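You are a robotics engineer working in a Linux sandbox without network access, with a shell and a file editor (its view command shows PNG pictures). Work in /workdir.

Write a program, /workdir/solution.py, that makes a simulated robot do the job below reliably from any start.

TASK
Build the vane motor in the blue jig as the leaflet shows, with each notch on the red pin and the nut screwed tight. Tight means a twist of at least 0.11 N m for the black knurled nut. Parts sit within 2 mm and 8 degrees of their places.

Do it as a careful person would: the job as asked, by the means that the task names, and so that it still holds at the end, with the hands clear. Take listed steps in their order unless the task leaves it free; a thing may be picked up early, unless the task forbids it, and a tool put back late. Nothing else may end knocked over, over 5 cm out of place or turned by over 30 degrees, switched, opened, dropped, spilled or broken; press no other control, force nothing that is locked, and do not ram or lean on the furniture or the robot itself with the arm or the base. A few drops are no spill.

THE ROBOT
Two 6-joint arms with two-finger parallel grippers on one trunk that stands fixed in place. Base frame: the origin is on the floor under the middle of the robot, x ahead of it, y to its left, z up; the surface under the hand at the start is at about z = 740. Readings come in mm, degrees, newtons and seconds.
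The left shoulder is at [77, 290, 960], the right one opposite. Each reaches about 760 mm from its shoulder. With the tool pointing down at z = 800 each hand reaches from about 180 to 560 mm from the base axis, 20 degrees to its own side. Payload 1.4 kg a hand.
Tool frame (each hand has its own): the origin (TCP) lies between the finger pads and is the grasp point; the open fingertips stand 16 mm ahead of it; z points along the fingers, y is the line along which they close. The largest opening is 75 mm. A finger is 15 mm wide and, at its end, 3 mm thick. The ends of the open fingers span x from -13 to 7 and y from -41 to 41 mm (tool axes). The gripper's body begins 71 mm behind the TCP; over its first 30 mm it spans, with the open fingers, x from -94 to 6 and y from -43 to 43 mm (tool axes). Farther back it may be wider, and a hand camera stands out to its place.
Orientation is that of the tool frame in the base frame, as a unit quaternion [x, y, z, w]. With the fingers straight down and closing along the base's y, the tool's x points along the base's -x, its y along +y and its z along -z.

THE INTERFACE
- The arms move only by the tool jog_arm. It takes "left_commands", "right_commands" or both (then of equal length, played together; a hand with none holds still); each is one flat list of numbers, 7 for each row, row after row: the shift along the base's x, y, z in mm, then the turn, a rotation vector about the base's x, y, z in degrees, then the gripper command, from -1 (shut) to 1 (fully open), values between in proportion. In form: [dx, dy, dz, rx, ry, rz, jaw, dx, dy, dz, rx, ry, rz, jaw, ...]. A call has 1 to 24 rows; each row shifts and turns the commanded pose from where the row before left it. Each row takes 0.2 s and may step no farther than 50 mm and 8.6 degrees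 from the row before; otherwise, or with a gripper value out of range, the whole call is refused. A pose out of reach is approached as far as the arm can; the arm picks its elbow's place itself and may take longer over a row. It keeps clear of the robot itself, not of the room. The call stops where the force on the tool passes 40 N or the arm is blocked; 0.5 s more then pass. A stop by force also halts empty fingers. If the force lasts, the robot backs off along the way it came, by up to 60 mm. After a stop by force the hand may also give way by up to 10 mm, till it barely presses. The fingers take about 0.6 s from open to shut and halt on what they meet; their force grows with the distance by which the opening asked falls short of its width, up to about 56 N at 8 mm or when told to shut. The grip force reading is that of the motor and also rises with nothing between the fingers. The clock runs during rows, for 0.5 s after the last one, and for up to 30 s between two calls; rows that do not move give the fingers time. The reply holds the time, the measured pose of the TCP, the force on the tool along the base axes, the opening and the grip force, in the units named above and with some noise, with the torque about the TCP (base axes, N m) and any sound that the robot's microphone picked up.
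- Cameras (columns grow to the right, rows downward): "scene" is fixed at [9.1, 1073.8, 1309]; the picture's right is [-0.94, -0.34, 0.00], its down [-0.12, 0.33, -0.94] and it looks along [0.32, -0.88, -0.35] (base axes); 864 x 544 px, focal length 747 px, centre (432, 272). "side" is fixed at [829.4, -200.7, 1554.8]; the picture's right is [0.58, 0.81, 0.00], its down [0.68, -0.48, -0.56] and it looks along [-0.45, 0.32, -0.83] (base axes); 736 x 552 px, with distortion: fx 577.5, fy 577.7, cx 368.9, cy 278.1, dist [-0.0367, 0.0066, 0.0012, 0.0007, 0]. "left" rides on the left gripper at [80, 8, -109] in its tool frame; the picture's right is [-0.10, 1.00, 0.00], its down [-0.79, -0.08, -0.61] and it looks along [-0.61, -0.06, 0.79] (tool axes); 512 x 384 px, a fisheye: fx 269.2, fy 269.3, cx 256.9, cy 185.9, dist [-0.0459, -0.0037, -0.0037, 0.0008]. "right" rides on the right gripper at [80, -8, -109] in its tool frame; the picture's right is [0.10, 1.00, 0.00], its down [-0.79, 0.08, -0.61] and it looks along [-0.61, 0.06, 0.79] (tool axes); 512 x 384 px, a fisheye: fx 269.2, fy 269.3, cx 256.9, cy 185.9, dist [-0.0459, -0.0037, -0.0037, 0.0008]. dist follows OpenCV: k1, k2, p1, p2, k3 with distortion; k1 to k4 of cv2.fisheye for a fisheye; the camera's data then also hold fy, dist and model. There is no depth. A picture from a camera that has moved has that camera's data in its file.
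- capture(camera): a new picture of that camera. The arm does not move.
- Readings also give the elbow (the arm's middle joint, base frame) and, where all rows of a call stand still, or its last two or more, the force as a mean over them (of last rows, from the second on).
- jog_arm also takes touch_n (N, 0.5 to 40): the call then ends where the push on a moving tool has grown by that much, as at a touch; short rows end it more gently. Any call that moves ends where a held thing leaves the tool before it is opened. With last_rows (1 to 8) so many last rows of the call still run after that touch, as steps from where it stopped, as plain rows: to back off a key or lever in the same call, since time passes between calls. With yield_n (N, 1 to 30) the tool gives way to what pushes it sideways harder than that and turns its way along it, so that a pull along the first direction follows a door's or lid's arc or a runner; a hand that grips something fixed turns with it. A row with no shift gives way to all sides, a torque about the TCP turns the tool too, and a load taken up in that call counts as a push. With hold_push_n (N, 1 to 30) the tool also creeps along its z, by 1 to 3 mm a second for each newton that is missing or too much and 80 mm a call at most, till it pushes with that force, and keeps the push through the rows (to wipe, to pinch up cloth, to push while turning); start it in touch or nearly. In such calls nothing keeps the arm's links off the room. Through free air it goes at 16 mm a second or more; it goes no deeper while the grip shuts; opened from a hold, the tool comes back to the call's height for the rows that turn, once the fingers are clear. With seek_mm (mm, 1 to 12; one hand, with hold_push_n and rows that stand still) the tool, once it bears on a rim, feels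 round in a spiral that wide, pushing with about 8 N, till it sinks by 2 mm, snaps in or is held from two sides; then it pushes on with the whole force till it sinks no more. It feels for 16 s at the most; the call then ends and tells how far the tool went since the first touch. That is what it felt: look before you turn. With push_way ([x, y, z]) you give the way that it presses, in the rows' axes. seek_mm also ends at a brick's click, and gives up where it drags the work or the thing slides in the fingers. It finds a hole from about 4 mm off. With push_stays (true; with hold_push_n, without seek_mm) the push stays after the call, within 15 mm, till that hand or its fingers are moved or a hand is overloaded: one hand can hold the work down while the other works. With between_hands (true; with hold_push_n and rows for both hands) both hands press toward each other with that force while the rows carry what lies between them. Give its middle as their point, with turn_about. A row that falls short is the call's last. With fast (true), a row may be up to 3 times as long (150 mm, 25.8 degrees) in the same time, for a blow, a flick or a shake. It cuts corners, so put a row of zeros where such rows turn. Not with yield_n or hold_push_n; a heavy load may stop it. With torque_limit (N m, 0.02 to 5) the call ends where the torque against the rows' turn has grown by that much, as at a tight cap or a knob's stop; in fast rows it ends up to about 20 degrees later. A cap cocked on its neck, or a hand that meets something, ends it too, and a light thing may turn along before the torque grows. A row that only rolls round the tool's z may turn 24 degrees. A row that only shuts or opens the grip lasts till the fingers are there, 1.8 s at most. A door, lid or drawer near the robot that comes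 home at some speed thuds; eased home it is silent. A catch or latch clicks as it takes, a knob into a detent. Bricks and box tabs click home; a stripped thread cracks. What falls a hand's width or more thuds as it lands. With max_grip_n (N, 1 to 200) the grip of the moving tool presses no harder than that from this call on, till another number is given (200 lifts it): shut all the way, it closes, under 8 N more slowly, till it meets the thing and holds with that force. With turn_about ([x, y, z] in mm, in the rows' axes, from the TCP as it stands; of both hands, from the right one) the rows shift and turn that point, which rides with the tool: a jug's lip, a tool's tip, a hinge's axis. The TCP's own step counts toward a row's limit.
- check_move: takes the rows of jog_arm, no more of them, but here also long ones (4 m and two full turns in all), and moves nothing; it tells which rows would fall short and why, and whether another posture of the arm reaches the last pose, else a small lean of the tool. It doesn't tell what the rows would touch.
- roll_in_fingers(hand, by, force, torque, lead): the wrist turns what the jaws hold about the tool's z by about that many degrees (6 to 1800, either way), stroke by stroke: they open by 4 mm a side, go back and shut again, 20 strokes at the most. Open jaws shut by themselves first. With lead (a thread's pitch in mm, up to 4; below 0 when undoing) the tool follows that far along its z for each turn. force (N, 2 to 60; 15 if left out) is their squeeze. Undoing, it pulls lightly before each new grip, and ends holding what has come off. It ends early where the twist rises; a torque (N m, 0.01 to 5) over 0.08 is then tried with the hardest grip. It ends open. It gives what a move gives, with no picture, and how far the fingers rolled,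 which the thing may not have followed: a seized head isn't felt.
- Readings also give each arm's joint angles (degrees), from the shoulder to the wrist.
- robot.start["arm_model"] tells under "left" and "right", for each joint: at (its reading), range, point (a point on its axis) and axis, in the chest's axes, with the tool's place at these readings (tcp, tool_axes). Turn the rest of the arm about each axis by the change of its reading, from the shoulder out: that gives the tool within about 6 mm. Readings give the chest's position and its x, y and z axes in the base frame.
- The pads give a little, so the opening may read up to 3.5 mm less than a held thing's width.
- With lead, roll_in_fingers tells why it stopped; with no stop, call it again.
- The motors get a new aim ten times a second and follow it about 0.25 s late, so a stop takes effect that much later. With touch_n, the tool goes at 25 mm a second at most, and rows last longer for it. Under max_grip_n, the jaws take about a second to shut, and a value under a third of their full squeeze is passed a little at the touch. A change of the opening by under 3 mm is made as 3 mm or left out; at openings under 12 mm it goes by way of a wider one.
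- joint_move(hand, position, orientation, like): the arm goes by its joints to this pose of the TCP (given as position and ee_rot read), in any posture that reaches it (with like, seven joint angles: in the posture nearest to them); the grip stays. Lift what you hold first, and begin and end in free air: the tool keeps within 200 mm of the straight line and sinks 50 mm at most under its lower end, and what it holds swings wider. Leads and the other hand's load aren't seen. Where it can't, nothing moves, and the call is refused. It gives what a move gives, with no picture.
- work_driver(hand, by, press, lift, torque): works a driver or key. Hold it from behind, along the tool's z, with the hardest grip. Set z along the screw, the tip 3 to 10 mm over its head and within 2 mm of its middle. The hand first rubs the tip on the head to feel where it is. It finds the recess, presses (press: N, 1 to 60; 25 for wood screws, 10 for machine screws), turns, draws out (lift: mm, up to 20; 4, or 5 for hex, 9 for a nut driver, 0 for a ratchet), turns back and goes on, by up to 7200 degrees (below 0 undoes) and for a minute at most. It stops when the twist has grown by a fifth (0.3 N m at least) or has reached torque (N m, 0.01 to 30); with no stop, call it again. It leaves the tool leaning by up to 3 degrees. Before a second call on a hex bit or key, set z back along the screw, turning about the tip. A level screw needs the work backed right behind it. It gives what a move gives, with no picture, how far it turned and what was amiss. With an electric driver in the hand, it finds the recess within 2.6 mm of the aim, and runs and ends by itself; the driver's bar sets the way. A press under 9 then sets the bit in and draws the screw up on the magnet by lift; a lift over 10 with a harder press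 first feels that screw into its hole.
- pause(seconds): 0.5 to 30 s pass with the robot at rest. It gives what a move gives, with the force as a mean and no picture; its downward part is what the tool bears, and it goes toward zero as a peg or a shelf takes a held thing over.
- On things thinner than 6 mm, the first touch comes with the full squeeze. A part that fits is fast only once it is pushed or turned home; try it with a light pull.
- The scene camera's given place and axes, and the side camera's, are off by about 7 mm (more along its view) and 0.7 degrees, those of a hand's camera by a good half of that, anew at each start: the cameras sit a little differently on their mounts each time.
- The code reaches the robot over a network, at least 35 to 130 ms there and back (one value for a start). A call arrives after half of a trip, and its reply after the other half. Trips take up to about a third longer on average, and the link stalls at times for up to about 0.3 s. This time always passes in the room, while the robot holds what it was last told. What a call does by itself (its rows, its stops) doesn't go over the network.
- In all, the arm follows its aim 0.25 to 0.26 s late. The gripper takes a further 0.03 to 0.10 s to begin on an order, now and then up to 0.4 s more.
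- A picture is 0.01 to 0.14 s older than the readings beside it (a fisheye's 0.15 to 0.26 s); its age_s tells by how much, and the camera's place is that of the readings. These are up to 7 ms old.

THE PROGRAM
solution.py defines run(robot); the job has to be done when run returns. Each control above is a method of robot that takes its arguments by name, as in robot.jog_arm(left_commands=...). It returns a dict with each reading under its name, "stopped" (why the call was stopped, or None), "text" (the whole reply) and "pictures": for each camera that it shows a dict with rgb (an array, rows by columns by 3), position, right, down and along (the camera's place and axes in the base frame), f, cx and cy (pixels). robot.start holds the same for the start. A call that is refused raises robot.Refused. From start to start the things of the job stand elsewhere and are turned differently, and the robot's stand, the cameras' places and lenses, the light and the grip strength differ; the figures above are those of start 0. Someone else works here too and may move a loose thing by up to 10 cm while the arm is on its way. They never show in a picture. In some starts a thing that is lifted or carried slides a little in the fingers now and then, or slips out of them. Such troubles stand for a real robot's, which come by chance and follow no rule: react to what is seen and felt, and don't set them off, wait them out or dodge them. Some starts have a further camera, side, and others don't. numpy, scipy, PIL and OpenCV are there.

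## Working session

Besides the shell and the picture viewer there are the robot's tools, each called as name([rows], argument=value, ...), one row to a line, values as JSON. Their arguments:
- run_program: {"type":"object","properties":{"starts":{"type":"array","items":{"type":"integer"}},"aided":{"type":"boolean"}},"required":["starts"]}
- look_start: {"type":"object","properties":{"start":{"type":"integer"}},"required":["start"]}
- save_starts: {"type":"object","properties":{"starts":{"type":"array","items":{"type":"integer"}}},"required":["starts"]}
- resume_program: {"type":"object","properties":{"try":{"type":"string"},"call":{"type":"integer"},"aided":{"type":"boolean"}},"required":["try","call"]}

Start 0 reads:
clock: 0.0
left_position: [304.8, 138.8, 984.5]
left_ee_rot: [0.001, 1.0, -0.002, 0.005]
left_ft_force: [0.4, -0.1, -0.9]
left_ft_torque: [0.05, 0.01, 0.03]
left_grip_width: 75.0
left_finger_force: 0.0
left_joint angles: [29.2, 12.4, 0.0, 89.7, 77.4, 90.1, 29.1]
left_elbow: [127.0, 262.8, 1218.0]
right_position: [286.7, -169.4, 1008.7]
right_ee_rot: [-0.002, 1.0, 0.005, 0.001]
right_ft_force: [0.1, -0.4, -0.4]
right_ft_torque: [0.03, -0.02, 0.02]
right_grip_width: 75.0
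right_finger_force: 0.1
right_joint angles: [25.5, 6.1, 0.0, 91.6, 81.9, 89.5, 25.3]
right_elbow: [103.0, -278.8, 1222.0]
chest position: [-0.1, -0.1, 960.1]
chest axes: [[1.0, 0.0, 0.0], [0.0, 1.0, 0.0], [0.0, 0.0, 1.0]]
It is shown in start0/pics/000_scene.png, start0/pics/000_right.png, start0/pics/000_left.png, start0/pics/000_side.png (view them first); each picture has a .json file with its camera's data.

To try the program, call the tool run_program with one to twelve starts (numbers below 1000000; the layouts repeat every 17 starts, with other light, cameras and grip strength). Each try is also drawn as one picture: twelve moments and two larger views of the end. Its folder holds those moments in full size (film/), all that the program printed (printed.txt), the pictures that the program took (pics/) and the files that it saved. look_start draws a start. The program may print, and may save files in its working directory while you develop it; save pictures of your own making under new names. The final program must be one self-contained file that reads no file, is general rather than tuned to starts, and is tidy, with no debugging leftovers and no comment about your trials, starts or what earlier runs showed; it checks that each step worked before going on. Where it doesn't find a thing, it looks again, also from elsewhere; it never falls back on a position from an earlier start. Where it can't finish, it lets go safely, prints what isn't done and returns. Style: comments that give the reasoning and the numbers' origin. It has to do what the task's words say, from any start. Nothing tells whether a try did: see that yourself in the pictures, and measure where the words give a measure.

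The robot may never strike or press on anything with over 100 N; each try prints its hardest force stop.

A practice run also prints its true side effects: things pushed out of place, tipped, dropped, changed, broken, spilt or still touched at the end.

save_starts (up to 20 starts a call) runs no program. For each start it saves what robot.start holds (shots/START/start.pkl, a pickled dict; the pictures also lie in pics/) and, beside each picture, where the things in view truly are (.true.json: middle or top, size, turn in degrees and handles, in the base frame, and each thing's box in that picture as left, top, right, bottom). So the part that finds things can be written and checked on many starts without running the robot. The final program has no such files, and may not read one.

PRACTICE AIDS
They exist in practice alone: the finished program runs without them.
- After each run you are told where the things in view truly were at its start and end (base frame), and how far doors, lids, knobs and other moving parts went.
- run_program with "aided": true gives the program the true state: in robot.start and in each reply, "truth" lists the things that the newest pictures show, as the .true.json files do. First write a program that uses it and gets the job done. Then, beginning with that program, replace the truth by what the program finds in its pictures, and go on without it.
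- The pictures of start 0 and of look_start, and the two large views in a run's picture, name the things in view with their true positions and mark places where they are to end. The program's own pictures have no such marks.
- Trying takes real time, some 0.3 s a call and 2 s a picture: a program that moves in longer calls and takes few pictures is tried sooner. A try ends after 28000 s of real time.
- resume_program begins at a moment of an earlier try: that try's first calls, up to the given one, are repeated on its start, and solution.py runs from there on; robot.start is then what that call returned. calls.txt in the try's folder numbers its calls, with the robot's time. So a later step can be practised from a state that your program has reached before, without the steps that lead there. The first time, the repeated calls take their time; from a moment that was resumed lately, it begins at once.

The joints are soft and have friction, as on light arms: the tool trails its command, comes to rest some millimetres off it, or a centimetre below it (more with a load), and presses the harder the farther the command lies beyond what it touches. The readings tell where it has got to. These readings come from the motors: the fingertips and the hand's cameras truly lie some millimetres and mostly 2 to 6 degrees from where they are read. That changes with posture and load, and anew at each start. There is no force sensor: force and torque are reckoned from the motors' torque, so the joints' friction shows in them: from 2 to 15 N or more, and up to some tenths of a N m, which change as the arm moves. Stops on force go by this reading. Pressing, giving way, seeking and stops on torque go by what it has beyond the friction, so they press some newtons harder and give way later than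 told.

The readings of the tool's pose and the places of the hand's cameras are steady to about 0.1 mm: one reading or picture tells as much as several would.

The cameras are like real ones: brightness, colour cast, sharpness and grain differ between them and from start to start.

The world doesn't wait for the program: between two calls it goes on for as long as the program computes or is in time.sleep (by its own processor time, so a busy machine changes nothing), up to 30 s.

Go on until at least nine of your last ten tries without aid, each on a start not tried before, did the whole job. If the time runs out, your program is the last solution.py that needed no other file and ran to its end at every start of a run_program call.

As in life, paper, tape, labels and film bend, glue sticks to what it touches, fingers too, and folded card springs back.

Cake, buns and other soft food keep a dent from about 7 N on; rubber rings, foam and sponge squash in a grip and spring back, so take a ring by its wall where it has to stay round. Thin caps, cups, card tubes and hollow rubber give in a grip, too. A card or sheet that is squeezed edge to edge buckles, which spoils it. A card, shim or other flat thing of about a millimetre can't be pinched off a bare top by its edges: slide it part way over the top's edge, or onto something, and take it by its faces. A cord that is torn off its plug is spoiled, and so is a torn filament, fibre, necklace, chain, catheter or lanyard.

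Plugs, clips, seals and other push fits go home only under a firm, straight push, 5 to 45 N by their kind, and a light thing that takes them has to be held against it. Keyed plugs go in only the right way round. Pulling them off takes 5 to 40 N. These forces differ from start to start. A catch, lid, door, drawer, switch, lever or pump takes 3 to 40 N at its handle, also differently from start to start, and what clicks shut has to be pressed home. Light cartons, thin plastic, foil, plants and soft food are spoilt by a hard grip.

```bash
cd /workdir; ls -laR . | head -60; cat start0/pics/*.json; nproc; free -g; python3 -c "import numpy, scipy, cv2, PIL; print(numpy.__version__, scipy.__version__, cv2.__version__, PIL.__version__)"; python3 --version; pip list 2>/dev/null
```

```text
.:
total 16
drwxr-xr-x  4 agent agent 4096 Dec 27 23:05 .
drwxr-xr-x 22 root  root  4096 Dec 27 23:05 ..
drwxr-xr-x  2 agent agent 4096 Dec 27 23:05 pics
drwxr-xr-x  3 agent agent 4096 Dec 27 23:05 start0

./pics:
total 8
drwxr-xr-x 2 agent agent 4096 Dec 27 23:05 .
drwxr-xr-x 4 agent agent 4096 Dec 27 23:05 ..

./start0:
total 12
drwxr-xr-x 3 agent agent 4096 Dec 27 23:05 .
drwxr-xr-x 4 agent agent 4096 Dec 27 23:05 ..
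drwxr-xr-x 2 agent agent 4096 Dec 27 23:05 pics

./start0/pics:
total 1964
drwxr-xr-x 2 agent agent   4096 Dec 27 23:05 .
drwxr-xr-x 3 agent agent   4096 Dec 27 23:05 ..
-rw-r--r-- 1 agent agent    273 Jan  1  1970 000_left.json
-rw-r--r-- 1 agent agent 282622 Jan  1  1970 000_left.png
-rw-r--r-- 1 agent agent    274 Jan  1  1970 000_right.json
-rw-r--r-- 1 agent agent 322440 Jan  1  1970 000_right.png
-rw-r--r-- 1 agent agent    195 Jan  1  1970 000_scene.json
-rw-r--r-- 1 agent agent 728325 Jan  1  1970 000_scene.png
-rw-r--r-- 1 agent agent    274 Jan  1  1970 000_side.json
-rw-r--r-- 1 agent agent 650984 Jan  1  1970 000_side.png
{"position": [224.1, 146.6, 1092.6], "right": [0.099, 0.9951, 0.0002], "down": [0.781, -0.0778, 0.6197], "along": [0.6166, -0.0612, -0.7849], "f": 269.2, "cx": 256.9, "cy": 185.9, "fy": 269.3, "dist": [-0.0459, -0.0037, -0.0037, 0.0008], "model": "fisheye", "age_s": 0.172}{"position": [206.3, -178.6, 1118.4], "right": [-0.1026, 0.9946, 0.0127], "down": [0.7844, 0.073, 0.6159], "along": [0.6118, 0.0732, -0.7877], "f": 269.2, "cx": 256.9, "cy": 185.9, "fy": 269.3, "dist": [-0.0459, -0.0037, -0.0037, 0.0008], "model": "fisheye", "age_s": 0.225}{"position": [9.1, 1073.8, 1309.0], "right": [-0.9407, -0.3391, 0.0], "down": [-0.1194, 0.3312, -0.936], "along": [0.3174, -0.8805, -0.3521], "f": 747.3, "cx": 432.0, "cy": 272.0, "age_s": 0.085}{"position": [829.4, -200.7, 1554.8], "right": [0.5818, 0.8133, 0.0], "down": [0.6761, -0.4836, -0.5559], "along": [-0.4522, 0.3234, -0.8312], "f": 577.5, "cx": 368.9, "cy": 278.1, "fy": 577.7, "dist": [-0.0367, 0.0066, 0.0012, 0.0007, 0], "model": "radial", "age_s": 0.088}2
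               total        used        free      shared  buff/cache   available
Mem:               3           0           3           0           0           3
Swap:              0           0           0
2.3.5 1.16.1 4.12.0 12.3.0
Python 3.13.15
```

View /workdir/start0/pics/000_scene.png

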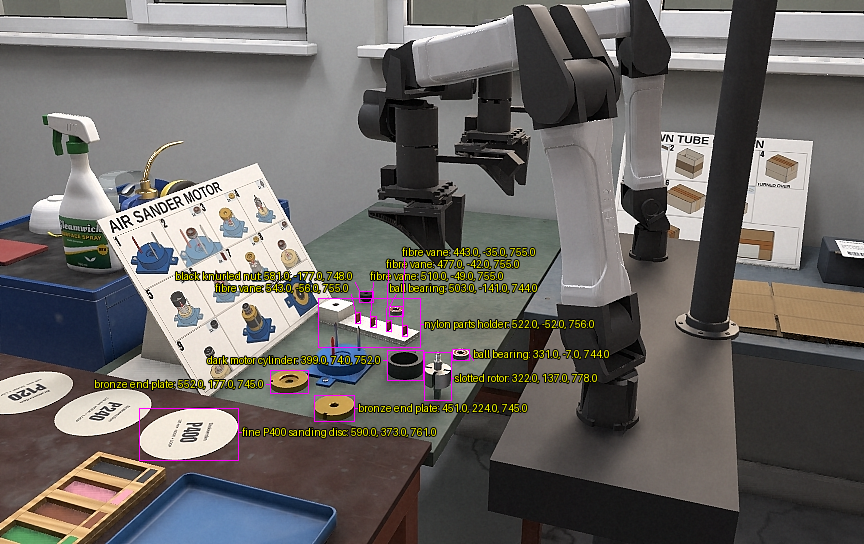

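View /workdir/start0/pics/000_right.png

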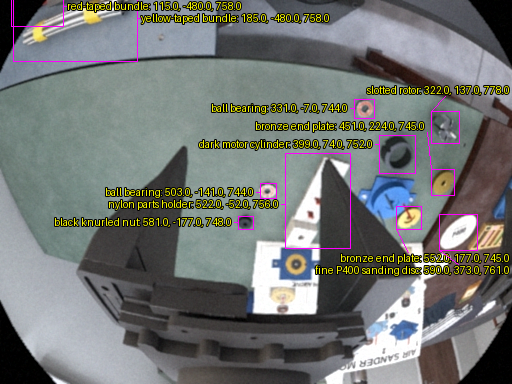

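View /workdir/start0/pics/000_left.png

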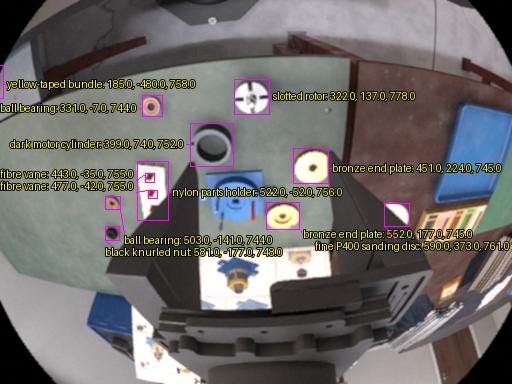

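View /workdir/start0/pics/000_side.png

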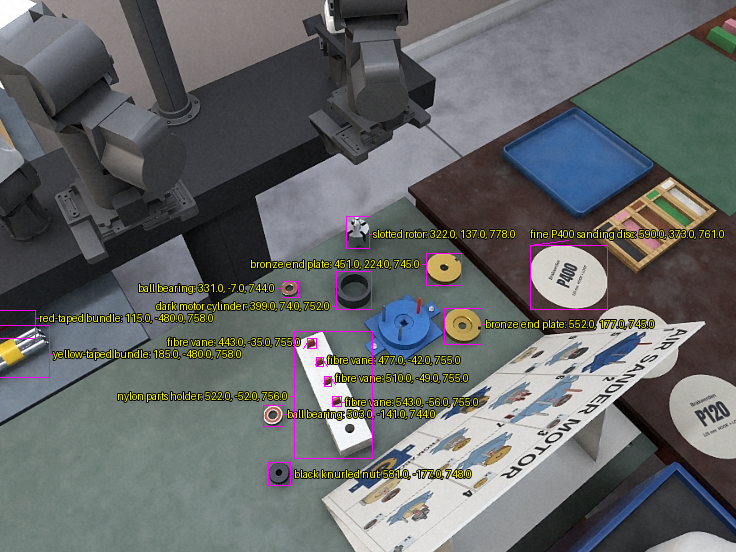

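save_starts(starts=[0,1,2,3,4,5,6,7,8,9,10,11,12,13,14,15,16])

```text
shots/0: start.pkl, pics/000_scene.true.json, pics/000_right.true.json, pics/000_left.true.json, pics/000_side.true.json
shots/1: start.pkl, pics/000_scene.true.json, pics/000_right.true.json, pics/000_left.true.json, pics/000_side.true.json
shots/2: start.pkl, pics/000_scene.true.json, pics/000_right.true.json, pics/000_left.true.json, pics/000_side.true.json
shots/3: start.pkl, pics/000_scene.true.json, pics/000_right.true.json, pics/000_left.true.json, pics/000_side.true.json
shots/4: start.pkl, pics/000_scene.true.json, pics/000_right.true.json, pics/000_left.true.json, pics/000_side.true.json
shots/5: start.pkl, pics/000_scene.true.json, pics/000_right.true.json, pics/000_left.true.json, pics/000_side.true.json
shots/6: start.pkl, pics/000_scene.true.json, pics/000_right.true.json, pics/000_left.true.json, pics/000_side.true.json
shots/7: start.pkl, pics/000_scene.true.json, pics/000_right.true.json, pics/000_left.true.json, pics/000_side.true.json
shots/8: start.pkl, pics/000_scene.true.json, pics/000_right.true.json, pics/000_left.true.json, pics/000_side.true.json
shots/9: start.pkl, pics/000_scene.true.json, pics/000_right.true.json, pics/000_left.true.json, pics/000_side.true.json
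shots/10: start.pkl, pics/000_scene.true.json, pics/000_right.true.json, pics/000_left.true.json, pics/000_side.true.json
shots/11: start.pkl, pics/000_scene.true.json, pics/000_right.true.json, pics/000_left.true.json, pics/000_side.true.json
shots/12: start.pkl, pics/000_scene.true.json, pics/000_right.true.json, pics/000_left.true.json, pics/000_side.true.json
shots/13: start.pkl, pics/000_scene.true.json, pics/000_right.true.json, pics/000_left.true.json, pics/000_side.true.json
shots/14: start.pkl, pics/000_scene.true.json, pics/000_right.true.json, pics/000_left.true.json, pics/000_side.true.json
shots/15: start.pkl, pics/000_scene.true.json, pics/000_right.true.json, pics/000_left.true.json, pics/000_side.true.json
shots/16: start.pkl, pics/000_scene.true.json, pics/000_right.true.json, pics/000_left.true.json, pics/000_side.true.json
```

```bash
cd /workdir; ls shots/0 shots/0/pics; cat shots/0/pics/000_side.true.json; echo; python3 -c "
import pickle
s=pickle.load(open('shots/0/start.pkl','rb'))
for k,v in s.items():
    if k=='pictures':
        for c,p in v.items():
            print(c,{kk:(vv if kk!='rgb' else vv.shape) for kk,vv in p.items()})
    else: print(k,repr(v))
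"
```

```text
shots/0:
pics
start.pkl

shots/0/pics:
000_left.json
000_left.png
000_left.true.json
000_right.json
000_right.png
000_right.true.json
000_scene.json
000_scene.png
000_scene.true.json
000_side.json
000_side.png
000_side.true.json
{"time_s": 0.0, "things": [{"name": "ball bearing", "centre": [503.0, -141.0, 744.0], "size": [28.0, 28.0, 8.0], "yaw": -51.0, "tilt": 0, "foot_top_z": [740.0, 748.0], "box": [263, 405, 283, 426]}, {"name": "bronze end plate", "centre": [451.0, 224.0, 745.0], "size": [58.0, 58.0, 10.0], "yaw": -91.0, "tilt": 180, "foot_top_z": [740.0, 750.0], "box": [426, 253, 461, 285]}, {"name": "ball bearing", "centre": [331.0, -7.0, 744.0], "size": [28.0, 28.0, 8.0], "yaw": 112.0, "tilt": 0, "foot_top_z": [740.0, 748.0], "box": [281, 281, 298, 297]}, {"name": "bronze end plate", "centre": [552.0, 177.0, 745.0], "size": [58.0, 58.0, 10.0], "yaw": -141.0, "tilt": 0, "foot_top_z": [740.0, 750.0], "box": [444, 308, 481, 344]}, {"name": "dark motor cylinder", "centre": [399.0, 74.0, 752.0], "size": [58.0, 58.0, 24.0], "yaw": 69.0, "tilt": 0, "foot_top_z": [740.0, 764.0], "box": [336, 271, 371, 309]}, {"name": "slotted rotor", "centre": [322.0, 137.0, 778.0], "size": [40.0, 40.0, 76.0], "yaw": -178.0, "tilt": 0, "foot_top_z": [740.0, 816.0], "box": [346, 216, 369, 248]}, {"name": "fibre vane", "centre": [543.0, -56.0, 755.0], "size": [10.0, 4.0, 23.0], "yaw": -102.0, "tilt": 0, "foot_top_z": [744.0, 767.0], "box": [332, 396, 341, 406]}, {"name": "fibre vane", "centre": [510.0, -49.0, 755.0], "size": [10.0, 4.0, 23.0], "yaw": -102.0, "tilt": 0, "foot_top_z": [744.0, 767.0], "box": [324, 376, 331, 386]}, {"name": "fibre vane", "centre": [477.0, -42.0, 755.0], "size": [10.0, 4.0, 23.0], "yaw": -102.0, "tilt": 0, "foot_top_z": [744.0, 767.0], "box": [316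, 357, 323, 366]}, {"name": "fibre vane", "centre": [443.0, -35.0, 755.0], "size": [10.0, 4.0, 23.0], "yaw": -102.0, "tilt": 0, "foot_top_z": [744.0, 767.0], "box": [307, 338, 316, 348]}, {"name": "black knurled nut", "centre": [581.0, -177.0, 748.0], "size": [27.0, 27.0, 16.0], "yaw": 7.0, "tilt": 0, "foot_top_z": [740.0, 756.0], "box": [268, 462, 290, 485]}, {"name": "nylon parts holder", "centre": [522.0, -52.0, 756.0], "size": [48.0, 192.0, 33.0], "yaw": 78.0, "tilt": 0, "foot_top_z": [740.0, 773.0], "box": [294, 331, 372, 458]}, {"name": "yellow-taped bundle", "centre": [185.0, -480.0, 758.0], "size": [38.0, 220.0, 35.0], "yaw": -179.0, "tilt": 0, "foot_top_z": [740.0, 775.0], "box": [-8, 325, 49, 377]}, {"name": "fine P400 sanding disc", "centre": [590.0, 373.0, 761.0], "size": [125.0, 125.0, 1.0], "yaw": 115.0, "tilt": 180, "foot_top_z": [760.0, 761.0], "box": [530, 245, 607, 309]}, {"name": "red-taped bundle", "centre": [115.0, -480.0, 758.0], "size": [38.0, 220.0, 35.0], "yaw": -180.0, "tilt": 0, "foot_top_z": [740.0, 775.0], "box": [-8, 310, 35, 338]}]}
stopped None
text 'clock: 0.0\nleft_position: [304.8, 138.8, 984.5]\nleft_ee_rot: [0.001, 1.0, -0.002, 0.005]\nleft_ft_force: [0.4, -0.1, -0.9]\nleft_ft_torque: [0.05, 0.01, 0.03]\nleft_grip_width: 75.0\nleft_finger_force: 0.0\nleft_joint angles: [29.2, 12.4, 0.0, 89.7, 77.4, 90.1, 29.1]\nleft_elbow: [127.0, 262.8, 1218.0]\nright_position: [286.7, -169.4, 1008.7]\nright_ee_rot: [-0.002, 1.0, 0.005, 0.001]\nright_ft_force: [0.1, -0.4, -0.4]\nright_ft_torque: [0.03, -0.02, 0.02]\nright_grip_width: 75.0\nright_finger_force: 0.1\nright_joint angles: [25.5, 6.1, 0.0, 91.6, 81.9, 89.5, 25.3]\nright_elbow: [103.0, -278.8, 1222.0]\nchest position: [-0.1, -0.1, 960.1]\nchest axes: [[1.0, 0.0, 0.0], [0.0, 1.0, 0.0], [0.0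, 0.0, 1.0]]'
clock 0.0
left_position [304.8, 138.8, 984.5]
left_ee_rot [0.001, 1.0, -0.002, 0.005]
left_ft_force [0.4, -0.1, -0.9]
left_ft_torque [0.05, 0.01, 0.03]
left_grip_width 75.0
left_finger_force 0.0
left_joint angles [29.2, 12.4, 0.0, 89.7, 77.4, 90.1, 29.1]
left_elbow [127.0, 262.8, 1218.0]
right_position [286.7, -169.4, 1008.7]
right_ee_rot [-0.002, 1.0, 0.005, 0.001]
right_ft_force [0.1, -0.4, -0.4]
right_ft_torque [0.03, -0.02, 0.02]
right_grip_width 75.0
right_finger_force 0.1
right_joint angles [25.5, 6.1, 0.0, 91.6, 81.9, 89.5, 25.3]
right_elbow [103.0, -278.8, 1222.0]
chest position [-0.1, -0.1, 960.1]
chest axes [[1.0, 0.0, 0.0], [0.0, 1.0, 0.0], [0.0, 0.0, 1.0]]
scene {'position': array([   9.1, 1073.8, 1309. ]), 'right': array([-0.9407, -0.3391,  0.    ]), 'down': array([-0.1194,  0.3312, -0.936 ]), 'along': array([ 0.3174, -0.8805, -0.3521]), 'f': 747.3, 'cx': 432.0, 'cy': 272.0, 'age_s': 0.085, 'rgb': (544, 864, 3)}
right {'position': array([ 206.3, -178.6, 1118.4]), 'right': array([-0.1026,  0.9946,  0.0127]), 'down': array([0.7844, 0.073 , 0.6159]), 'along': array([ 0.6118,  0.0732, -0.7877]), 'f': 269.2, 'cx': 256.9, 'cy': 185.9, 'fy': 269.3, 'dist': array([-0.0459, -0.0037, -0.0037,  0.0008]), 'model': 'fisheye', 'age_s': 0.225, 'rgb': (384, 512, 3)}
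left {'position': array([ 224.1,  146.6, 1092.6]), 'right': array([9.900e-02, 9.951e-01, 2.000e-04]), 'down': array([ 0.781 , -0.0778,  0.6197]), 'along': array([ 0.6166, -0.0612, -0.7849]), 'f': 269.2, 'cx': 256.9, 'cy': 185.9, 'fy': 269.3, 'dist': array([-0.0459, -0.0037, -0.0037,  0.0008]), 'model': 'fisheye', 'age_s': 0.172, 'rgb': (384, 512, 3)}
side {'position': array([ 829.4, -200.7, 1554.8]), 'right': array([0.5818, 0.8133, 0.    ]), 'down': array([ 0.6761, -0.4836, -0.5559]), 'along': array([-0.4522,  0.3234, -0.8312]), 'f': 577.5, 'cx': 368.9, 'cy': 278.1, 'fy': 577.7, 'dist': array([-0.0367,  0.0066,  0.0012,  0.0007,  0.    ]), 'model': 'radial', 'age_s': 0.088, 'rgb': (552, 736, 3)}
arm_model {'left': {'at': [29.21, 12.37, 0.0, 89.72, 77.42, 90.08, 29.07], 'range': [[-148.0, 173.0], [-88.0, 118.0], [0.0, 0.0], [2.0, 175.0], [-88.0, 88.0], [2.0, 178.0], [-118.0, 118.0]], 'point': [[60.0, 300.0, -40.9], [77.4, 290.2, 0.0], [77.4, 290.2, 0.0], [126.8, 262.6, 257.9], [346.9, 139.6, 265.2], [381.9, 120.0, 191.6], [347.7, 139.2, 155.9]], 'axis': [[0.0, 0.0, -1.0], [0.488, 0.8729, 0.0], [0.0, 0.0, 0.0], [0.488, 0.8729, 0.0], [0.488, 0.8729, 0.0], [0.8728, -0.4879, 0.0085], [-0.0081, 0.0029, 1.0]], 'slides': [False, False, False, False, False, False, False], 'tcp': [304.8, 138.9, 24.6], 'tool_axes': [[-1.0, 0.0024, -0.0081], [0.0024, 1.0, -0.0029], [0.0081, -0.0029, -1.0]]}, 'right': {'at': [25.53, 6.12, 0.0, 91.62, 81.87, 89.48, 25.31], 'range': [[-148.0, 173.0], [-88.0, 118.0], [0.0, 0.0], [2.0, 175.0], [-88.0, 88.0], [2.0, 178.0], [-118.0, 118.0]], 'point': [[60.0, -300.0, -40.9], [78.0, -291.4, 0.0], [78.0, -291.4, 0.0], [103.4, -279.2, 262.5], [329.8, -171.1, 288.9], [365.9, -153.9, 215.2], [330.3, -170.5, 179.7]], 'axis': [[0.0, 0.0, 1.0], [-0.4311, 0.9023, 0.0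], [0.0, 0.0, 0.0], [-0.4311, 0.9023, 0.0], [-0.4311, 0.9023, 0.0], [-0.9023, -0.431, -0.0067], [0.0022, 0.0111, -0.9999]], 'slides': [False, False, False, False, False, False, False], 'tcp': [286.6, -169.2, 48.6], 'tool_axes': [[-1.0, -0.0039, -0.0022], [-0.0039, 0.9999, 0.0111], [0.0022, 0.0111, -0.9999]]}}
```

```bash
cd /workdir; cat > lay.py <<'E'
import json,glob,pickle
for s in range(17):
    th={}
    for f in glob.glob(f'shots/{s}/pics/*.true.json'):
        for t in json.load(open(f))['things']:
            th[(t['name'],tuple(t['centre']))]=t
    st=pickle.load(open(f'shots/{s}/start.pkl','rb'))
    print('== start',s,[c for c in ('scene','side','left','right') if c in st], st['left_position'],st['right_position'],st['chest position'], st['scene']['position'])
    for k in sorted(th):
        t=th[k]
        if any(w in t['name'] for w in ('bearing','plate','cylinder','rotor','vane','nut','holder','jig','leaf')):
            print('   ',t['name'],t['centre'],t['size'],t['yaw'],t['tilt'],{k:v for k,v in t.items() if k not in('name','centre','size','yaw','tilt','box','foot_top_z')})
E
python3 lay.py
```

```text
Traceback (most recent call last):
  File "/workdir/lay.py", line 8, in <module>
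    print('== start',s,[c for c in ('scene','side','left','right') if c in st], st['left_position'],st['right_position'],st['chest position'], st['scene']['position'])
                                                                                                                                               ~~^^^^^^^^^
KeyError: 'scene'
```

```bash
cd /workdir; python3 -c "
import pickle,cv2,numpy as np
s=pickle.load(open('shots/0/start.pkl','rb'))
im=s['scene']['rgb'][150:440,80:490]
cv2.imwrite('pics/a.png',cv2.resize(im[:,:,::-1],None,fx=4,fy=4,interpolation=cv2.INTER_CUBIC))
im=s['side']['rgb'][200:552,250:736]
cv2.imwrite('pics/b.png',cv2.resize(im[:,:,::-1],None,fx=3,fy=3,interpolation=cv2.INTER_CUBIC))
"
```

```text
Traceback (most recent call last):
  File "<string>", line 4, in <module>
    im=s['scene']['rgb'][150:440,80:490]
       ~^^^^^^^^^
KeyError: 'scene'
```

```bash
cd /workdir; sed -i "s/if c in st\]/if c in st['pictures']]/; s/st\['scene'\]/st['pictures']['scene']/" lay.py; python3 lay.py;  python3 -c "
import pickle,cv2,numpy as np
s=pickle.load(open('shots/0/start.pkl','rb'))['pictures']
im=s['scene']['rgb'][150:440,80:490]
cv2.imwrite('pics/a.png',cv2.resize(im[:,:,::-1],None,fx=4,fy=4,interpolation=cv2.INTER_CUBIC))
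im=s['side']['rgb'][200:552,250:736]
cv2.imwrite('pics/b.png',cv2.resize(im[:,:,::-1],None,fx=3,fy=3,interpolation=cv2.INTER_CUBIC))
"
```

```text
== start 0 ['scene', 'side', 'left', 'right'] [304.8, 138.8, 984.5] [286.7, -169.4, 1008.7] [-0.1, -0.1, 960.1] [   9.1 1073.8 1309. ]
    ball bearing [331.0, -7.0, 744.0] [28.0, 28.0, 8.0] 112.0 0 {}
    ball bearing [503.0, -141.0, 744.0] [28.0, 28.0, 8.0] -51.0 0 {}
    black knurled nut [581.0, -177.0, 748.0] [27.0, 27.0, 16.0] 7.0 0 {}
    bronze end plate [451.0, 224.0, 745.0] [58.0, 58.0, 10.0] -91.0 180 {}
    bronze end plate [552.0, 177.0, 745.0] [58.0, 58.0, 10.0] -141.0 0 {}
    dark motor cylinder [399.0, 74.0, 752.0] [58.0, 58.0, 24.0] 69.0 0 {}
    fibre vane [443.0, -35.0, 755.0] [10.0, 4.0, 23.0] -102.0 0 {}
    fibre vane [477.0, -42.0, 755.0] [10.0, 4.0, 23.0] -102.0 0 {}
    fibre vane [510.0, -49.0, 755.0] [10.0, 4.0, 23.0] -102.0 0 {}
    fibre vane [543.0, -56.0, 755.0] [10.0, 4.0, 23.0] -102.0 0 {}
    nylon parts holder [522.0, -52.0, 756.0] [48.0, 192.0, 33.0] 78.0 0 {}
    slotted rotor [322.0, 137.0, 778.0] [40.0, 40.0, 76.0] -178.0 0 {}
== start 1 ['scene', 'side', 'left', 'right'] [259.4, 465.9, 982.5] [251.3, -102.4, 1006.2] [-0.3, 0.1, 960.0] [ 168.7 -641.9 1195.1]
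    ball bearing [322.0, -99.0, 744.0] [28.0, 28.0, 8.0] -117.0 0 {}
    ball bearing [454.0, -171.0, 744.0] [28.0, 28.0, 8.0] 55.0 0 {}
    black knurled nut [495.0, 192.0, 748.0] [27.0, 27.0, 16.0] 79.0 0 {}
    bronze end plate [358.0, 225.0, 745.0] [58.0, 58.0, 10.0] -86.0 180 {}
    bronze end plate [586.0, 159.0, 745.0] [58.0, 58.0, 10.0] -17.0 0 {}
    dark motor cylinder [395.0, 93.0, 752.0] [58.0, 58.0, 24.0] -53.0 0 {}
    fibre vane [423.0, -27.0, 755.0] [10.0, 4.0, 23.0] -91.0 0 {}
    fibre vane [457.0, -28.0, 755.0] [10.0, 4.0, 23.0] -91.0 0 {}
    fibre vane [491.0, -29.0, 755.0] [10.0, 4.0, 23.0] -91.0 0 {}
    fibre vane [525.0, -29.0, 755.0] [10.0, 4.0, 23.0] -91.0 0 {}
    nylon parts holder [503.0, -29.0, 756.0] [48.0, 192.0, 33.0] 89.0 0 {}
    slotted rotor [578.0, -128.0, 778.0] [40.0, 40.0, 76.0] 1.0 0 {}
    wooden bar holder [603.0, 572.0, 768.0] [210.0, 100.0, 16.0] -90.0 0 {}
== start 2 ['scene', 'side', 'left', 'right'] [266.5, 64.2, 984.8] [317.3, -233.2, 1030.7] [-0.1, -0.0, 959.9] [ 180.9  600.2 1234.9]
    ball bearing [370.0, -82.0, 744.0] [28.0, 28.0, 8.0] -81.0 0 {}
    ball bearing [606.0, -93.0, 744.0] [28.0, 28.0, 8.0] 19.0 0 {}
    black knurled nut [487.0, -297.0, 748.0] [27.0, 27.0, 16.0] 28.0 0 {}
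    bronze end plate [458.0, 66.0, 745.0] [58.0, 58.0, 10.0] -85.0 180 {}
    bronze end plate [595.0, 93.0, 745.0] [58.0, 58.0, 10.0] -5.0 0 {}
    dark motor cylinder [571.0, 9.0, 752.0] [58.0, 58.0, 24.0] 49.0 0 {}
    fibre vane [399.0, -168.0, 755.0] [10.0, 4.0, 23.0] -109.0 0 {}
    fibre vane [431.0, -179.0, 755.0] [10.0, 4.0, 23.0] -109.0 0 {}
    fibre vane [463.0, -190.0, 755.0] [10.0, 4.0, 23.0] -109.0 0 {}
    fibre vane [495.0, -202.0, 755.0] [10.0, 4.0, 23.0] -109.0 0 {}
    nylon parts holder [475.0, -194.0, 756.0] [48.0, 192.0, 33.0] 71.0 0 {}
    slotted rotor [380.0, 1.0, 778.0] [40.0, 40.0, 76.0] 178.0 0 {}
== start 3 ['scene', 'side', 'left', 'right'] [290.8, 415.8, 1005.0] [277.0, -186.4, 1022.7] [0.0, -0.1, 960.0] [ 116.6 -722.  1177.5]
    ball bearing [430.0, -280.0, 744.0] [28.0, 28.0, 8.0] 125.0 0 {}
    ball bearing [545.0, 40.0, 744.0] [28.0, 28.0, 8.0] -153.0 0 {}
    black knurled nut [272.0, -35.0, 748.0] [27.0, 27.0, 16.0] 94.0 0 {}
    bronze end plate [443.0, 110.0, 745.0] [58.0, 58.0, 10.0] -68.0 180 {}
    bronze end plate [527.0, 127.0, 745.0] [58.0, 58.0, 10.0] -89.0 0 {}
    dark motor cylinder [376.0, -5.0, 752.0] [58.0, 58.0, 24.0] -25.0 0 {}
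    fibre vane [352.0, -174.0, 755.0] [10.0, 4.0, 23.0] -88.0 0 {}
    fibre vane [386.0, -173.0, 755.0] [10.0, 4.0, 23.0] -88.0 0 {}
    fibre vane [420.0, -172.0, 755.0] [10.0, 4.0, 23.0] -88.0 0 {}
    fibre vane [454.0, -170.0, 755.0] [10.0, 4.0, 23.0] -88.0 0 {}
    nylon parts holder [432.0, -171.0, 756.0] [48.0, 192.0, 33.0] 92.0 0 {}
    slotted rotor [296.0, -176.0, 778.0] [40.0, 40.0, 76.0] -91.0 0 {}
    wooden bar holder [553.0, 472.0, 768.0] [210.0, 100.0, 16.0] -90.0 0 {}
== start 4 ['scene', 'side', 'left', 'right'] [264.6, 87.0, 1025.0] [300.5, -143.7, 984.0] [0.1, 0.1, 960.0] [  75.3 -670.  1117. ]
    ball bearing [319.0, -101.0, 744.0] [28.0, 28.0, 8.0] 79.0 0 {}
    ball bearing [433.0, 141.0, 744.0] [28.0, 28.0, 8.0] -159.0 0 {}
    black knurled nut [256.0, -117.0, 748.0] [27.0, 27.0, 16.0] -57.0 0 {}
    bronze end plate [339.0, 217.0, 745.0] [58.0, 58.0, 10.0] -75.0 180 {}
    bronze end plate [438.0, 221.0, 745.0] [58.0, 58.0, 10.0] -95.0 0 {}
    dark motor cylinder [193.0, 15.0, 752.0] [58.0, 58.0, 24.0] -112.0 0 {}
    fibre vane [267.0, -20.0, 755.0] [10.0, 4.0, 23.0] -97.0 0 {}
    fibre vane [301.0, -24.0, 755.0] [10.0, 4.0, 23.0] -97.0 0 {}
    fibre vane [335.0, -28.0, 755.0] [10.0, 4.0, 23.0] -97.0 0 {}
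    fibre vane [369.0, -33.0, 755.0] [10.0, 4.0, 23.0] -97.0 0 {}
    leaflet [597.0, 3.0, 873.0] [420.0, 193.0, 265.0] -91.0 0 {}
    nylon parts holder [347.0, -30.0, 756.0] [48.0, 192.0, 33.0] 83.0 0 {}
    slotted rotor [246.0, 108.0, 778.0] [40.0, 40.0, 76.0] -23.0 0 {}
== start 5 ['scene', 'side', 'left', 'right'] [306.6, 128.5, 984.8] [308.7, -128.2, 984.3] [-0.0, -0.1, 960.1] [ 118.4  706.9 1248. ]
    ball bearing [279.0, -53.0, 744.0] [28.0, 28.0, 8.0] 36.0 0 {}
    ball bearing [287.0, -116.0, 744.0] [28.0, 28.0, 8.0] -13.0 0 {}
    black knurled nut [421.0, -213.0, 748.0] [27.0, 27.0, 16.0] -34.0 0 {}
    bronze end plate [238.0, 113.0, 745.0] [58.0, 58.0, 10.0] -105.0 180 {}
    bronze end plate [324.0, 98.0, 745.0] [58.0, 58.0, 10.0] 91.0 0 {}
    dark motor cylinder [466.0, 198.0, 752.0] [58.0, 58.0, 24.0] 36.0 0 {}
    fibre vane [356.0, -36.0, 755.0] [10.0, 4.0, 23.0] -76.0 0 {}
    fibre vane [389.0, -28.0, 755.0] [10.0, 4.0, 23.0] -76.0 0 {}
    fibre vane [421.0, -20.0, 755.0] [10.0, 4.0, 23.0] -76.0 0 {}
    fibre vane [454.0, -11.0, 755.0] [10.0, 4.0, 23.0] -76.0 0 {}
    leaflet [651.0, -18.0, 873.0] [420.0, 193.0, 265.0] -89.0 0 {}
    nylon parts holder [433.0, -17.0, 756.0] [48.0, 192.0, 33.0] 104.0 0 {}
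    slotted rotor [460.0, -118.0, 778.0] [40.0, 40.0, 76.0] -125.0 0 {}
== start 6 ['scene', 'side', 'left', 'right'] [302.0, 142.2, 984.6] [250.3, -106.2, 1028.5] [0.1, -0.1, 959.9] [ 277.3  689.1 1242.7]
    ball bearing [396.0, -180.0, 744.0] [28.0, 28.0, 8.0] -59.0 0 {}
    ball bearing [591.0, 11.0, 744.0] [28.0, 28.0, 8.0] -156.0 0 {}
    black knurled nut [422.0, 96.0, 748.0] [27.0, 27.0, 16.0] 16.0 0 {}
    bronze end plate [478.0, 164.0, 745.0] [58.0, 58.0, 10.0] -105.0 180 {}
    bronze end plate [591.0, 98.0, 745.0] [58.0, 58.0, 10.0] 57.0 0 {}
    dark motor cylinder [308.0, 115.0, 752.0] [58.0, 58.0, 24.0] 87.0 0 {}
    fibre vane [357.0, -62.0, 755.0] [10.0, 4.0, 23.0] -96.0 0 {}
    fibre vane [390.0, -65.0, 755.0] [10.0, 4.0, 23.0] -96.0 0 {}
    fibre vane [424.0, -69.0, 755.0] [10.0, 4.0, 23.0] -96.0 0 {}
    fibre vane [458.0, -73.0, 755.0] [10.0, 4.0, 23.0] -96.0 0 {}
    nylon parts holder [436.0, -71.0, 756.0] [48.0, 192.0, 33.0] 84.0 0 {}
    slotted rotor [486.0, -214.0, 778.0] [40.0, 40.0, 76.0] -144.0 0 {}
== start 7 ['scene', 'side', 'left', 'right'] [245.2, 118.6, 1033.0] [306.7, -125.0, 984.3] [-0.1, 0.0, 960.2] [ 109.6  725.7 1093.7]
    ball bearing [372.0, 25.0, 744.0] [28.0, 28.0, 8.0] -138.0 0 {}
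    ball bearing [544.0, 148.0, 744.0] [28.0, 28.0, 8.0] -94.0 0 {}
    black knurled nut [387.0, -198.0, 748.0] [27.0, 27.0, 16.0] 153.0 0 {}
    bronze end plate [439.0, 205.0, 745.0] [58.0, 58.0, 10.0] -78.0 180 {}
    bronze end plate [540.0, 62.0, 745.0] [58.0, 58.0, 10.0] 125.0 0 {}
    dark motor cylinder [273.0, 35.0, 752.0] [58.0, 58.0, 24.0] -19.0 0 {}
    fibre vane [377.0, -53.0, 755.0] [10.0, 4.0, 23.0] -102.0 0 {}
    fibre vane [411.0, -60.0, 755.0] [10.0, 4.0, 23.0] -102.0 0 {}
    fibre vane [444.0, -67.0, 755.0] [10.0, 4.0, 23.0] -102.0 0 {}
    fibre vane [477.0, -74.0, 755.0] [10.0, 4.0, 23.0] -102.0 0 {}
    leaflet [700.0, 37.0, 873.0] [420.0, 193.0, 265.0] -90.0 0 {}
    nylon parts holder [456.0, -70.0, 756.0] [48.0, 192.0, 33.0] 78.0 0 {}
    slotted rotor [362.0, 47.0, 778.0] [40.0, 40.0, 76.0] 122.0 0 {}
== start 8 ['scene', 'side', 'left', 'right'] [299.4, 146.8, 984.4] [296.0, -152.5, 983.8] [-0.1, -0.1, 959.9] [ 221.4  738.4 1247.7]
    ball bearing [411.0, 204.0, 744.0] [28.0, 28.0, 8.0] -179.0 0 {}
    ball bearing [529.0, -197.0, 744.0] [28.0, 28.0, 8.0] 69.0 0 {}
    black knurled nut [307.0, -111.0, 748.0] [27.0, 27.0, 16.0] 176.0 0 {}
    bronze end plate [341.0, 217.0, 745.0] [58.0, 58.0, 10.0] -70.0 180 {}
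    bronze end plate [493.0, 234.0, 745.0] [58.0, 58.0, 10.0] 22.0 0 {}
    dark motor cylinder [537.0, 84.0, 752.0] [58.0, 58.0, 24.0] 71.0 0 {}
    fibre vane [403.0, -13.0, 755.0] [10.0, 4.0, 23.0] -106.0 0 {}
    fibre vane [436.0, -23.0, 755.0] [10.0, 4.0, 23.0] -106.0 0 {}
    fibre vane [469.0, -32.0, 755.0] [10.0, 4.0, 23.0] -106.0 0 {}
    fibre vane [502.0, -41.0, 755.0] [10.0, 4.0, 23.0] -106.0 0 {}
    leaflet [694.0, 56.0, 873.0] [420.0, 193.0, 265.0] -90.0 0 {}
    nylon parts holder [480.0, -35.0, 756.0] [48.0, 192.0, 33.0] 74.0 0 {}
    slotted rotor [319.0, 99.0, 778.0] [40.0, 40.0, 76.0] 39.0 0 {}
== start 9 ['scene', 'side', 'left', 'right'] [313.3, 118.5, 984.3] [315.8, -105.2, 984.6] [0.1, -0.1, 959.8] [ 543.5 -724.9 1097.9]
    ball bearing [207.0, -13.0, 744.0] [28.0, 28.0, 8.0] 155.0 0 {}
    ball bearing [298.0, -234.0, 744.0] [28.0, 28.0, 8.0] 157.0 0 {}
    black knurled nut [233.0, 52.0, 748.0] [27.0, 27.0, 16.0] 56.0 0 {}
    bronze end plate [258.0, 215.0, 745.0] [58.0, 58.0, 10.0] -97.0 180 {}
    bronze end plate [436.0, 67.0, 745.0] [58.0, 58.0, 10.0] 48.0 0 {}
    dark motor cylinder [233.0, 128.0, 752.0] [58.0, 58.0, 24.0] 156.0 0 {}
    fibre vane [290.0, -27.0, 755.0] [10.0, 4.0, 23.0] -91.0 0 {}
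    fibre vane [324.0, -28.0, 755.0] [10.0, 4.0, 23.0] -91.0 0 {}
    fibre vane [358.0, -29.0, 755.0] [10.0, 4.0, 23.0] -91.0 0 {}
    fibre vane [392.0, -29.0, 755.0] [10.0, 4.0, 23.0] -91.0 0 {}
    leaflet [599.0, 42.0, 873.0] [420.0, 193.0, 265.0] -89.0 0 {}
    nylon parts holder [370.0, -29.0, 756.0] [48.0, 192.0, 33.0] 89.0 0 {}
    slotted rotor [228.0, -102.0, 778.0] [40.0, 40.0, 76.0] -169.0 0 {}
== start 10 ['scene', 'side', 'left', 'right'] [270.8, 40.1, 984.7] [300.8, -254.0, 1030.2] [0.2, 0.0, 960.2] [ -32.6 -697.7 1057.9]
    ball bearing [366.0, -233.0, 744.0] [28.0, 28.0, 8.0] 49.0 0 {}
    ball bearing [585.0, -80.0, 744.0] [28.0, 28.0, 8.0] -138.0 0 {}
    black knurled nut [312.0, -35.0, 748.0] [27.0, 27.0, 16.0] -88.0 0 {}
    bronze end plate [357.0, 114.0, 745.0] [58.0, 58.0, 10.0] -83.0 180 {}
    bronze end plate [562.0, 148.0, 745.0] [58.0, 58.0, 10.0] 40.0 0 {}
    dark motor cylinder [421.0, -5.0, 752.0] [58.0, 58.0, 24.0] -96.0 0 {}
    fibre vane [341.0, -138.0, 755.0] [10.0, 4.0, 23.0] -81.0 0 {}
    fibre vane [375.0, -133.0, 755.0] [10.0, 4.0, 23.0] -81.0 0 {}
    fibre vane [408.0, -127.0, 755.0] [10.0, 4.0, 23.0] -81.0 0 {}
    fibre vane [442.0, -122.0, 755.0] [10.0, 4.0, 23.0] -81.0 0 {}
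    nylon parts holder [420.0, -125.0, 756.0] [48.0, 192.0, 33.0] 99.0 0 {}
    slotted rotor [561.0, -187.0, 778.0] [40.0, 40.0, 76.0] -176.0 0 {}
== start 11 ['scene', 'side', 'left', 'right'] [283.3, 433.1, 1016.4] [290.6, -162.6, 1025.9] [-0.1, -0.1, 959.9] [ 131.2 -720.4 1174.6]
    ball bearing [510.0, -241.0, 744.0] [28.0, 28.0, 8.0] 85.0 0 {}
    ball bearing [539.0, 68.0, 744.0] [28.0, 28.0, 8.0] -131.0 0 {}
    black knurled nut [297.0, 62.0, 748.0] [27.0, 27.0, 16.0] -173.0 0 {}
    bronze end plate [403.0, 97.0, 745.0] [58.0, 58.0, 10.0] -92.0 180 {}
    bronze end plate [496.0, 135.0, 745.0] [58.0, 58.0, 10.0] 96.0 0 {}
    dark motor cylinder [311.0, -25.0, 752.0] [58.0, 58.0, 24.0] -40.0 0 {}
    fibre vane [309.0, -131.0, 755.0] [10.0, 4.0, 23.0] -92.0 0 {}
    fibre vane [343.0, -133.0, 755.0] [10.0, 4.0, 23.0] -92.0 0 {}
    fibre vane [377.0, -134.0, 755.0] [10.0, 4.0, 23.0] -92.0 0 {}
    fibre vane [411.0, -135.0, 755.0] [10.0, 4.0, 23.0] -92.0 0 {}
    nylon parts holder [389.0, -134.0, 756.0] [48.0, 192.0, 33.0] 88.0 0 {}
    slotted rotor [351.0, -216.0, 778.0] [40.0, 40.0, 76.0] 86.0 0 {}
    wooden bar holder [553.0, 472.0, 768.0] [210.0, 100.0, 16.0] -90.0 0 {}
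== start 12 ['scene', 'side', 'left', 'right'] [297.5, 150.3, 984.6] [312.7, -110.8, 984.4] [-0.2, -0.1, 959.9] [-270.3  971.9 1162. ]
    ball bearing [390.0, 91.0, 744.0] [28.0, 28.0, 8.0] 92.0 0 {}
    ball bearing [396.0, -88.0, 744.0] [28.0, 28.0, 8.0] -131.0 0 {}
    black knurled nut [639.0, 29.0, 748.0] [27.0, 27.0, 16.0] 23.0 0 {}
    bronze end plate [444.0, 162.0, 745.0] [58.0, 58.0, 10.0] 116.0 0 {}
    bronze end plate [449.0, 272.0, 745.0] [58.0, 58.0, 10.0] -91.0 180 {}
    dark motor cylinder [628.0, 179.0, 752.0] [58.0, 58.0, 24.0] 109.0 0 {}
    fibre vane [391.0, 5.0, 755.0] [10.0, 4.0, 23.0] -85.0 0 {}
    fibre vane [425.0, 8.0, 755.0] [10.0, 4.0, 23.0] -85.0 0 {}
    fibre vane [459.0, 11.0, 755.0] [10.0, 4.0, 23.0] -85.0 0 {}
    fibre vane [493.0, 14.0, 755.0] [10.0, 4.0, 23.0] -85.0 0 {}
    nylon parts holder [471.0, 12.0, 756.0] [48.0, 192.0, 33.0] 95.0 0 {}
    slotted rotor [485.0, -170.0, 778.0] [40.0, 40.0, 76.0] -29.0 0 {}
== start 13 ['scene', 'side', 'left', 'right'] [334.0, 208.7, 983.9] [264.9, -68.3, 984.0] [-0.0, 0.1, 960.1] [ 128.7  894.3 1088. ]
    ball bearing [284.0, 2.0, 744.0] [28.0, 28.0, 8.0] 87.0 0 {}
    ball bearing [527.0, 96.0, 744.0] [28.0, 28.0, 8.0] -107.0 0 {}
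    black knurled nut [538.0, 151.0, 748.0] [27.0, 27.0, 16.0] -71.0 0 {}
    bronze end plate [397.0, 245.0, 745.0] [58.0, 58.0, 10.0] -79.0 180 {}
    bronze end plate [540.0, 275.0, 745.0] [58.0, 58.0, 10.0] -90.0 0 {}
    dark motor cylinder [331.0, 142.0, 752.0] [58.0, 58.0, 24.0] 61.0 0 {}
    fibre vane [354.0, 30.0, 755.0] [10.0, 4.0, 23.0] -89.0 0 {}
    fibre vane [388.0, 31.0, 755.0] [10.0, 4.0, 23.0] -89.0 0 {}
    fibre vane [422.0, 31.0, 755.0] [10.0, 4.0, 23.0] -89.0 0 {}
    fibre vane [456.0, 31.0, 755.0] [10.0, 4.0, 23.0] -89.0 0 {}
    leaflet [692.0, 90.0, 873.0] [420.0, 193.0, 265.0] -88.0 0 {}
    nylon parts holder [434.0, 31.0, 756.0] [48.0, 192.0, 33.0] 91.0 0 {}
    slotted rotor [501.0, 274.0, 778.0] [40.0, 40.0, 76.0] 125.0 0 {}
== start 14 ['scene', 'side', 'left', 'right'] [244.8, 483.2, 981.9] [260.6, -78.4, 984.7] [-0.1, -0.2, 960.0] [  46.2 -592.1 1187.4]
    ball bearing [339.0, 17.0, 744.0] [28.0, 28.0, 8.0] -105.0 0 {}
    ball bearing [597.0, 179.0, 744.0] [28.0, 28.0, 8.0] -121.0 0 {}
    black knurled nut [568.0, -126.0, 748.0] [27.0, 27.0, 16.0] 11.0 0 {}
    bronze end plate [352.0, 271.0, 745.0] [58.0, 58.0, 10.0] -86.0 180 {}
    bronze end plate [557.0, 274.0, 745.0] [58.0, 58.0, 10.0] -85.0 0 {}
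    dark motor cylinder [391.0, 164.0, 752.0] [58.0, 58.0, 24.0] -112.0 0 {}
    fibre vane [427.0, -32.0, 755.0] [10.0, 4.0, 23.0] -74.0 0 {}
    fibre vane [459.0, -22.0, 755.0] [10.0, 4.0, 23.0] -74.0 0 {}
    fibre vane [492.0, -13.0, 755.0] [10.0, 4.0, 23.0] -74.0 0 {}
    fibre vane [525.0, -4.0, 755.0] [10.0, 4.0, 23.0] -74.0 0 {}
    nylon parts holder [504.0, -10.0, 756.0] [48.0, 192.0, 33.0] 106.0 0 {}
    slotted rotor [525.0, 201.0, 778.0] [40.0, 40.0, 76.0] 169.0 0 {}
    wooden bar holder [603.0, 622.0, 768.0] [210.0, 100.0, 16.0] -90.0 0 {}
== start 15 ['scene', 'side', 'left', 'right'] [263.7, 76.6, 1009.5] [299.1, -140.8, 984.9] [-0.2, -0.0, 959.9] [ -59.1 1104.7 1110.5]
    ball bearing [301.0, -20.0, 744.0] [28.0, 28.0, 8.0] -74.0 0 {}
    ball bearing [352.0, -192.0, 744.0] [28.0, 28.0, 8.0] -75.0 0 {}
    black knurled nut [554.0, -119.0, 748.0] [27.0, 27.0, 16.0] -174.0 0 {}
    bronze end plate [338.0, 224.0, 745.0] [58.0, 58.0, 10.0] -100.0 180 {}
    bronze end plate [512.0, 182.0, 745.0] [58.0, 58.0, 10.0] 41.0 0 {}
    dark motor cylinder [325.0, 137.0, 752.0] [58.0, 58.0, 24.0] -95.0 0 {}
    fibre vane [381.0, -42.0, 755.0] [10.0, 4.0, 23.0] -78.0 0 {}
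    fibre vane [414.0, -35.0, 755.0] [10.0, 4.0, 23.0] -78.0 0 {}
    fibre vane [448.0, -27.0, 755.0] [10.0, 4.0, 23.0] -78.0 0 {}
    fibre vane [481.0, -20.0, 755.0] [10.0, 4.0, 23.0] -78.0 0 {}
    leaflet [701.0, -20.0, 873.0] [420.0, 193.0, 265.0] -90.0 0 {}
    nylon parts holder [459.0, -25.0, 756.0] [48.0, 192.0, 33.0] 102.0 0 {}
    slotted rotor [436.0, -112.0, 778.0] [40.0, 40.0, 76.0] 30.0 0 {}
== start 16 ['scene', 'side', 'left', 'right'] [314.7, 242.0, 981.1] [287.2, -422.4, 1004.4] [0.1, -0.0, 960.0] [ 119.1  798.  1144.5]
    ball bearing [226.0, 4.0, 744.0] [28.0, 28.0, 8.0] -119.0 0 {}
    ball bearing [471.0, 80.0, 744.0] [28.0, 28.0, 8.0] -60.0 0 {}
    black knurled nut [276.0, 113.0, 748.0] [27.0, 27.0, 16.0] 69.0 0 {}
    bronze end plate [257.0, 227.0, 745.0] [58.0, 58.0, 10.0] -89.0 180 {}
    bronze end plate [341.0, 296.0, 745.0] [58.0, 58.0, 10.0] 99.0 0 {}
    dark motor cylinder [476.0, 163.0, 752.0] [58.0, 58.0, 24.0] -170.0 0 {}
    fibre vane [302.0, -29.0, 755.0] [10.0, 4.0, 23.0] -81.0 0 {}
    fibre vane [336.0, -24.0, 755.0] [10.0, 4.0, 23.0] -81.0 0 {}
    fibre vane [369.0, -19.0, 755.0] [10.0, 4.0, 23.0] -81.0 0 {}
    fibre vane [403.0, -14.0, 755.0] [10.0, 4.0, 23.0] -81.0 0 {}
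    leaflet [635.0, 98.0, 873.0] [420.0, 193.0, 265.0] -94.0 0 {}
    nylon parts holder [381.0, -18.0, 756.0] [48.0, 192.0, 33.0] 99.0 0 {}
    slotted rotor [393.0, -98.0, 778.0] [40.0, 40.0, 76.0] 179.0 0 {}
```

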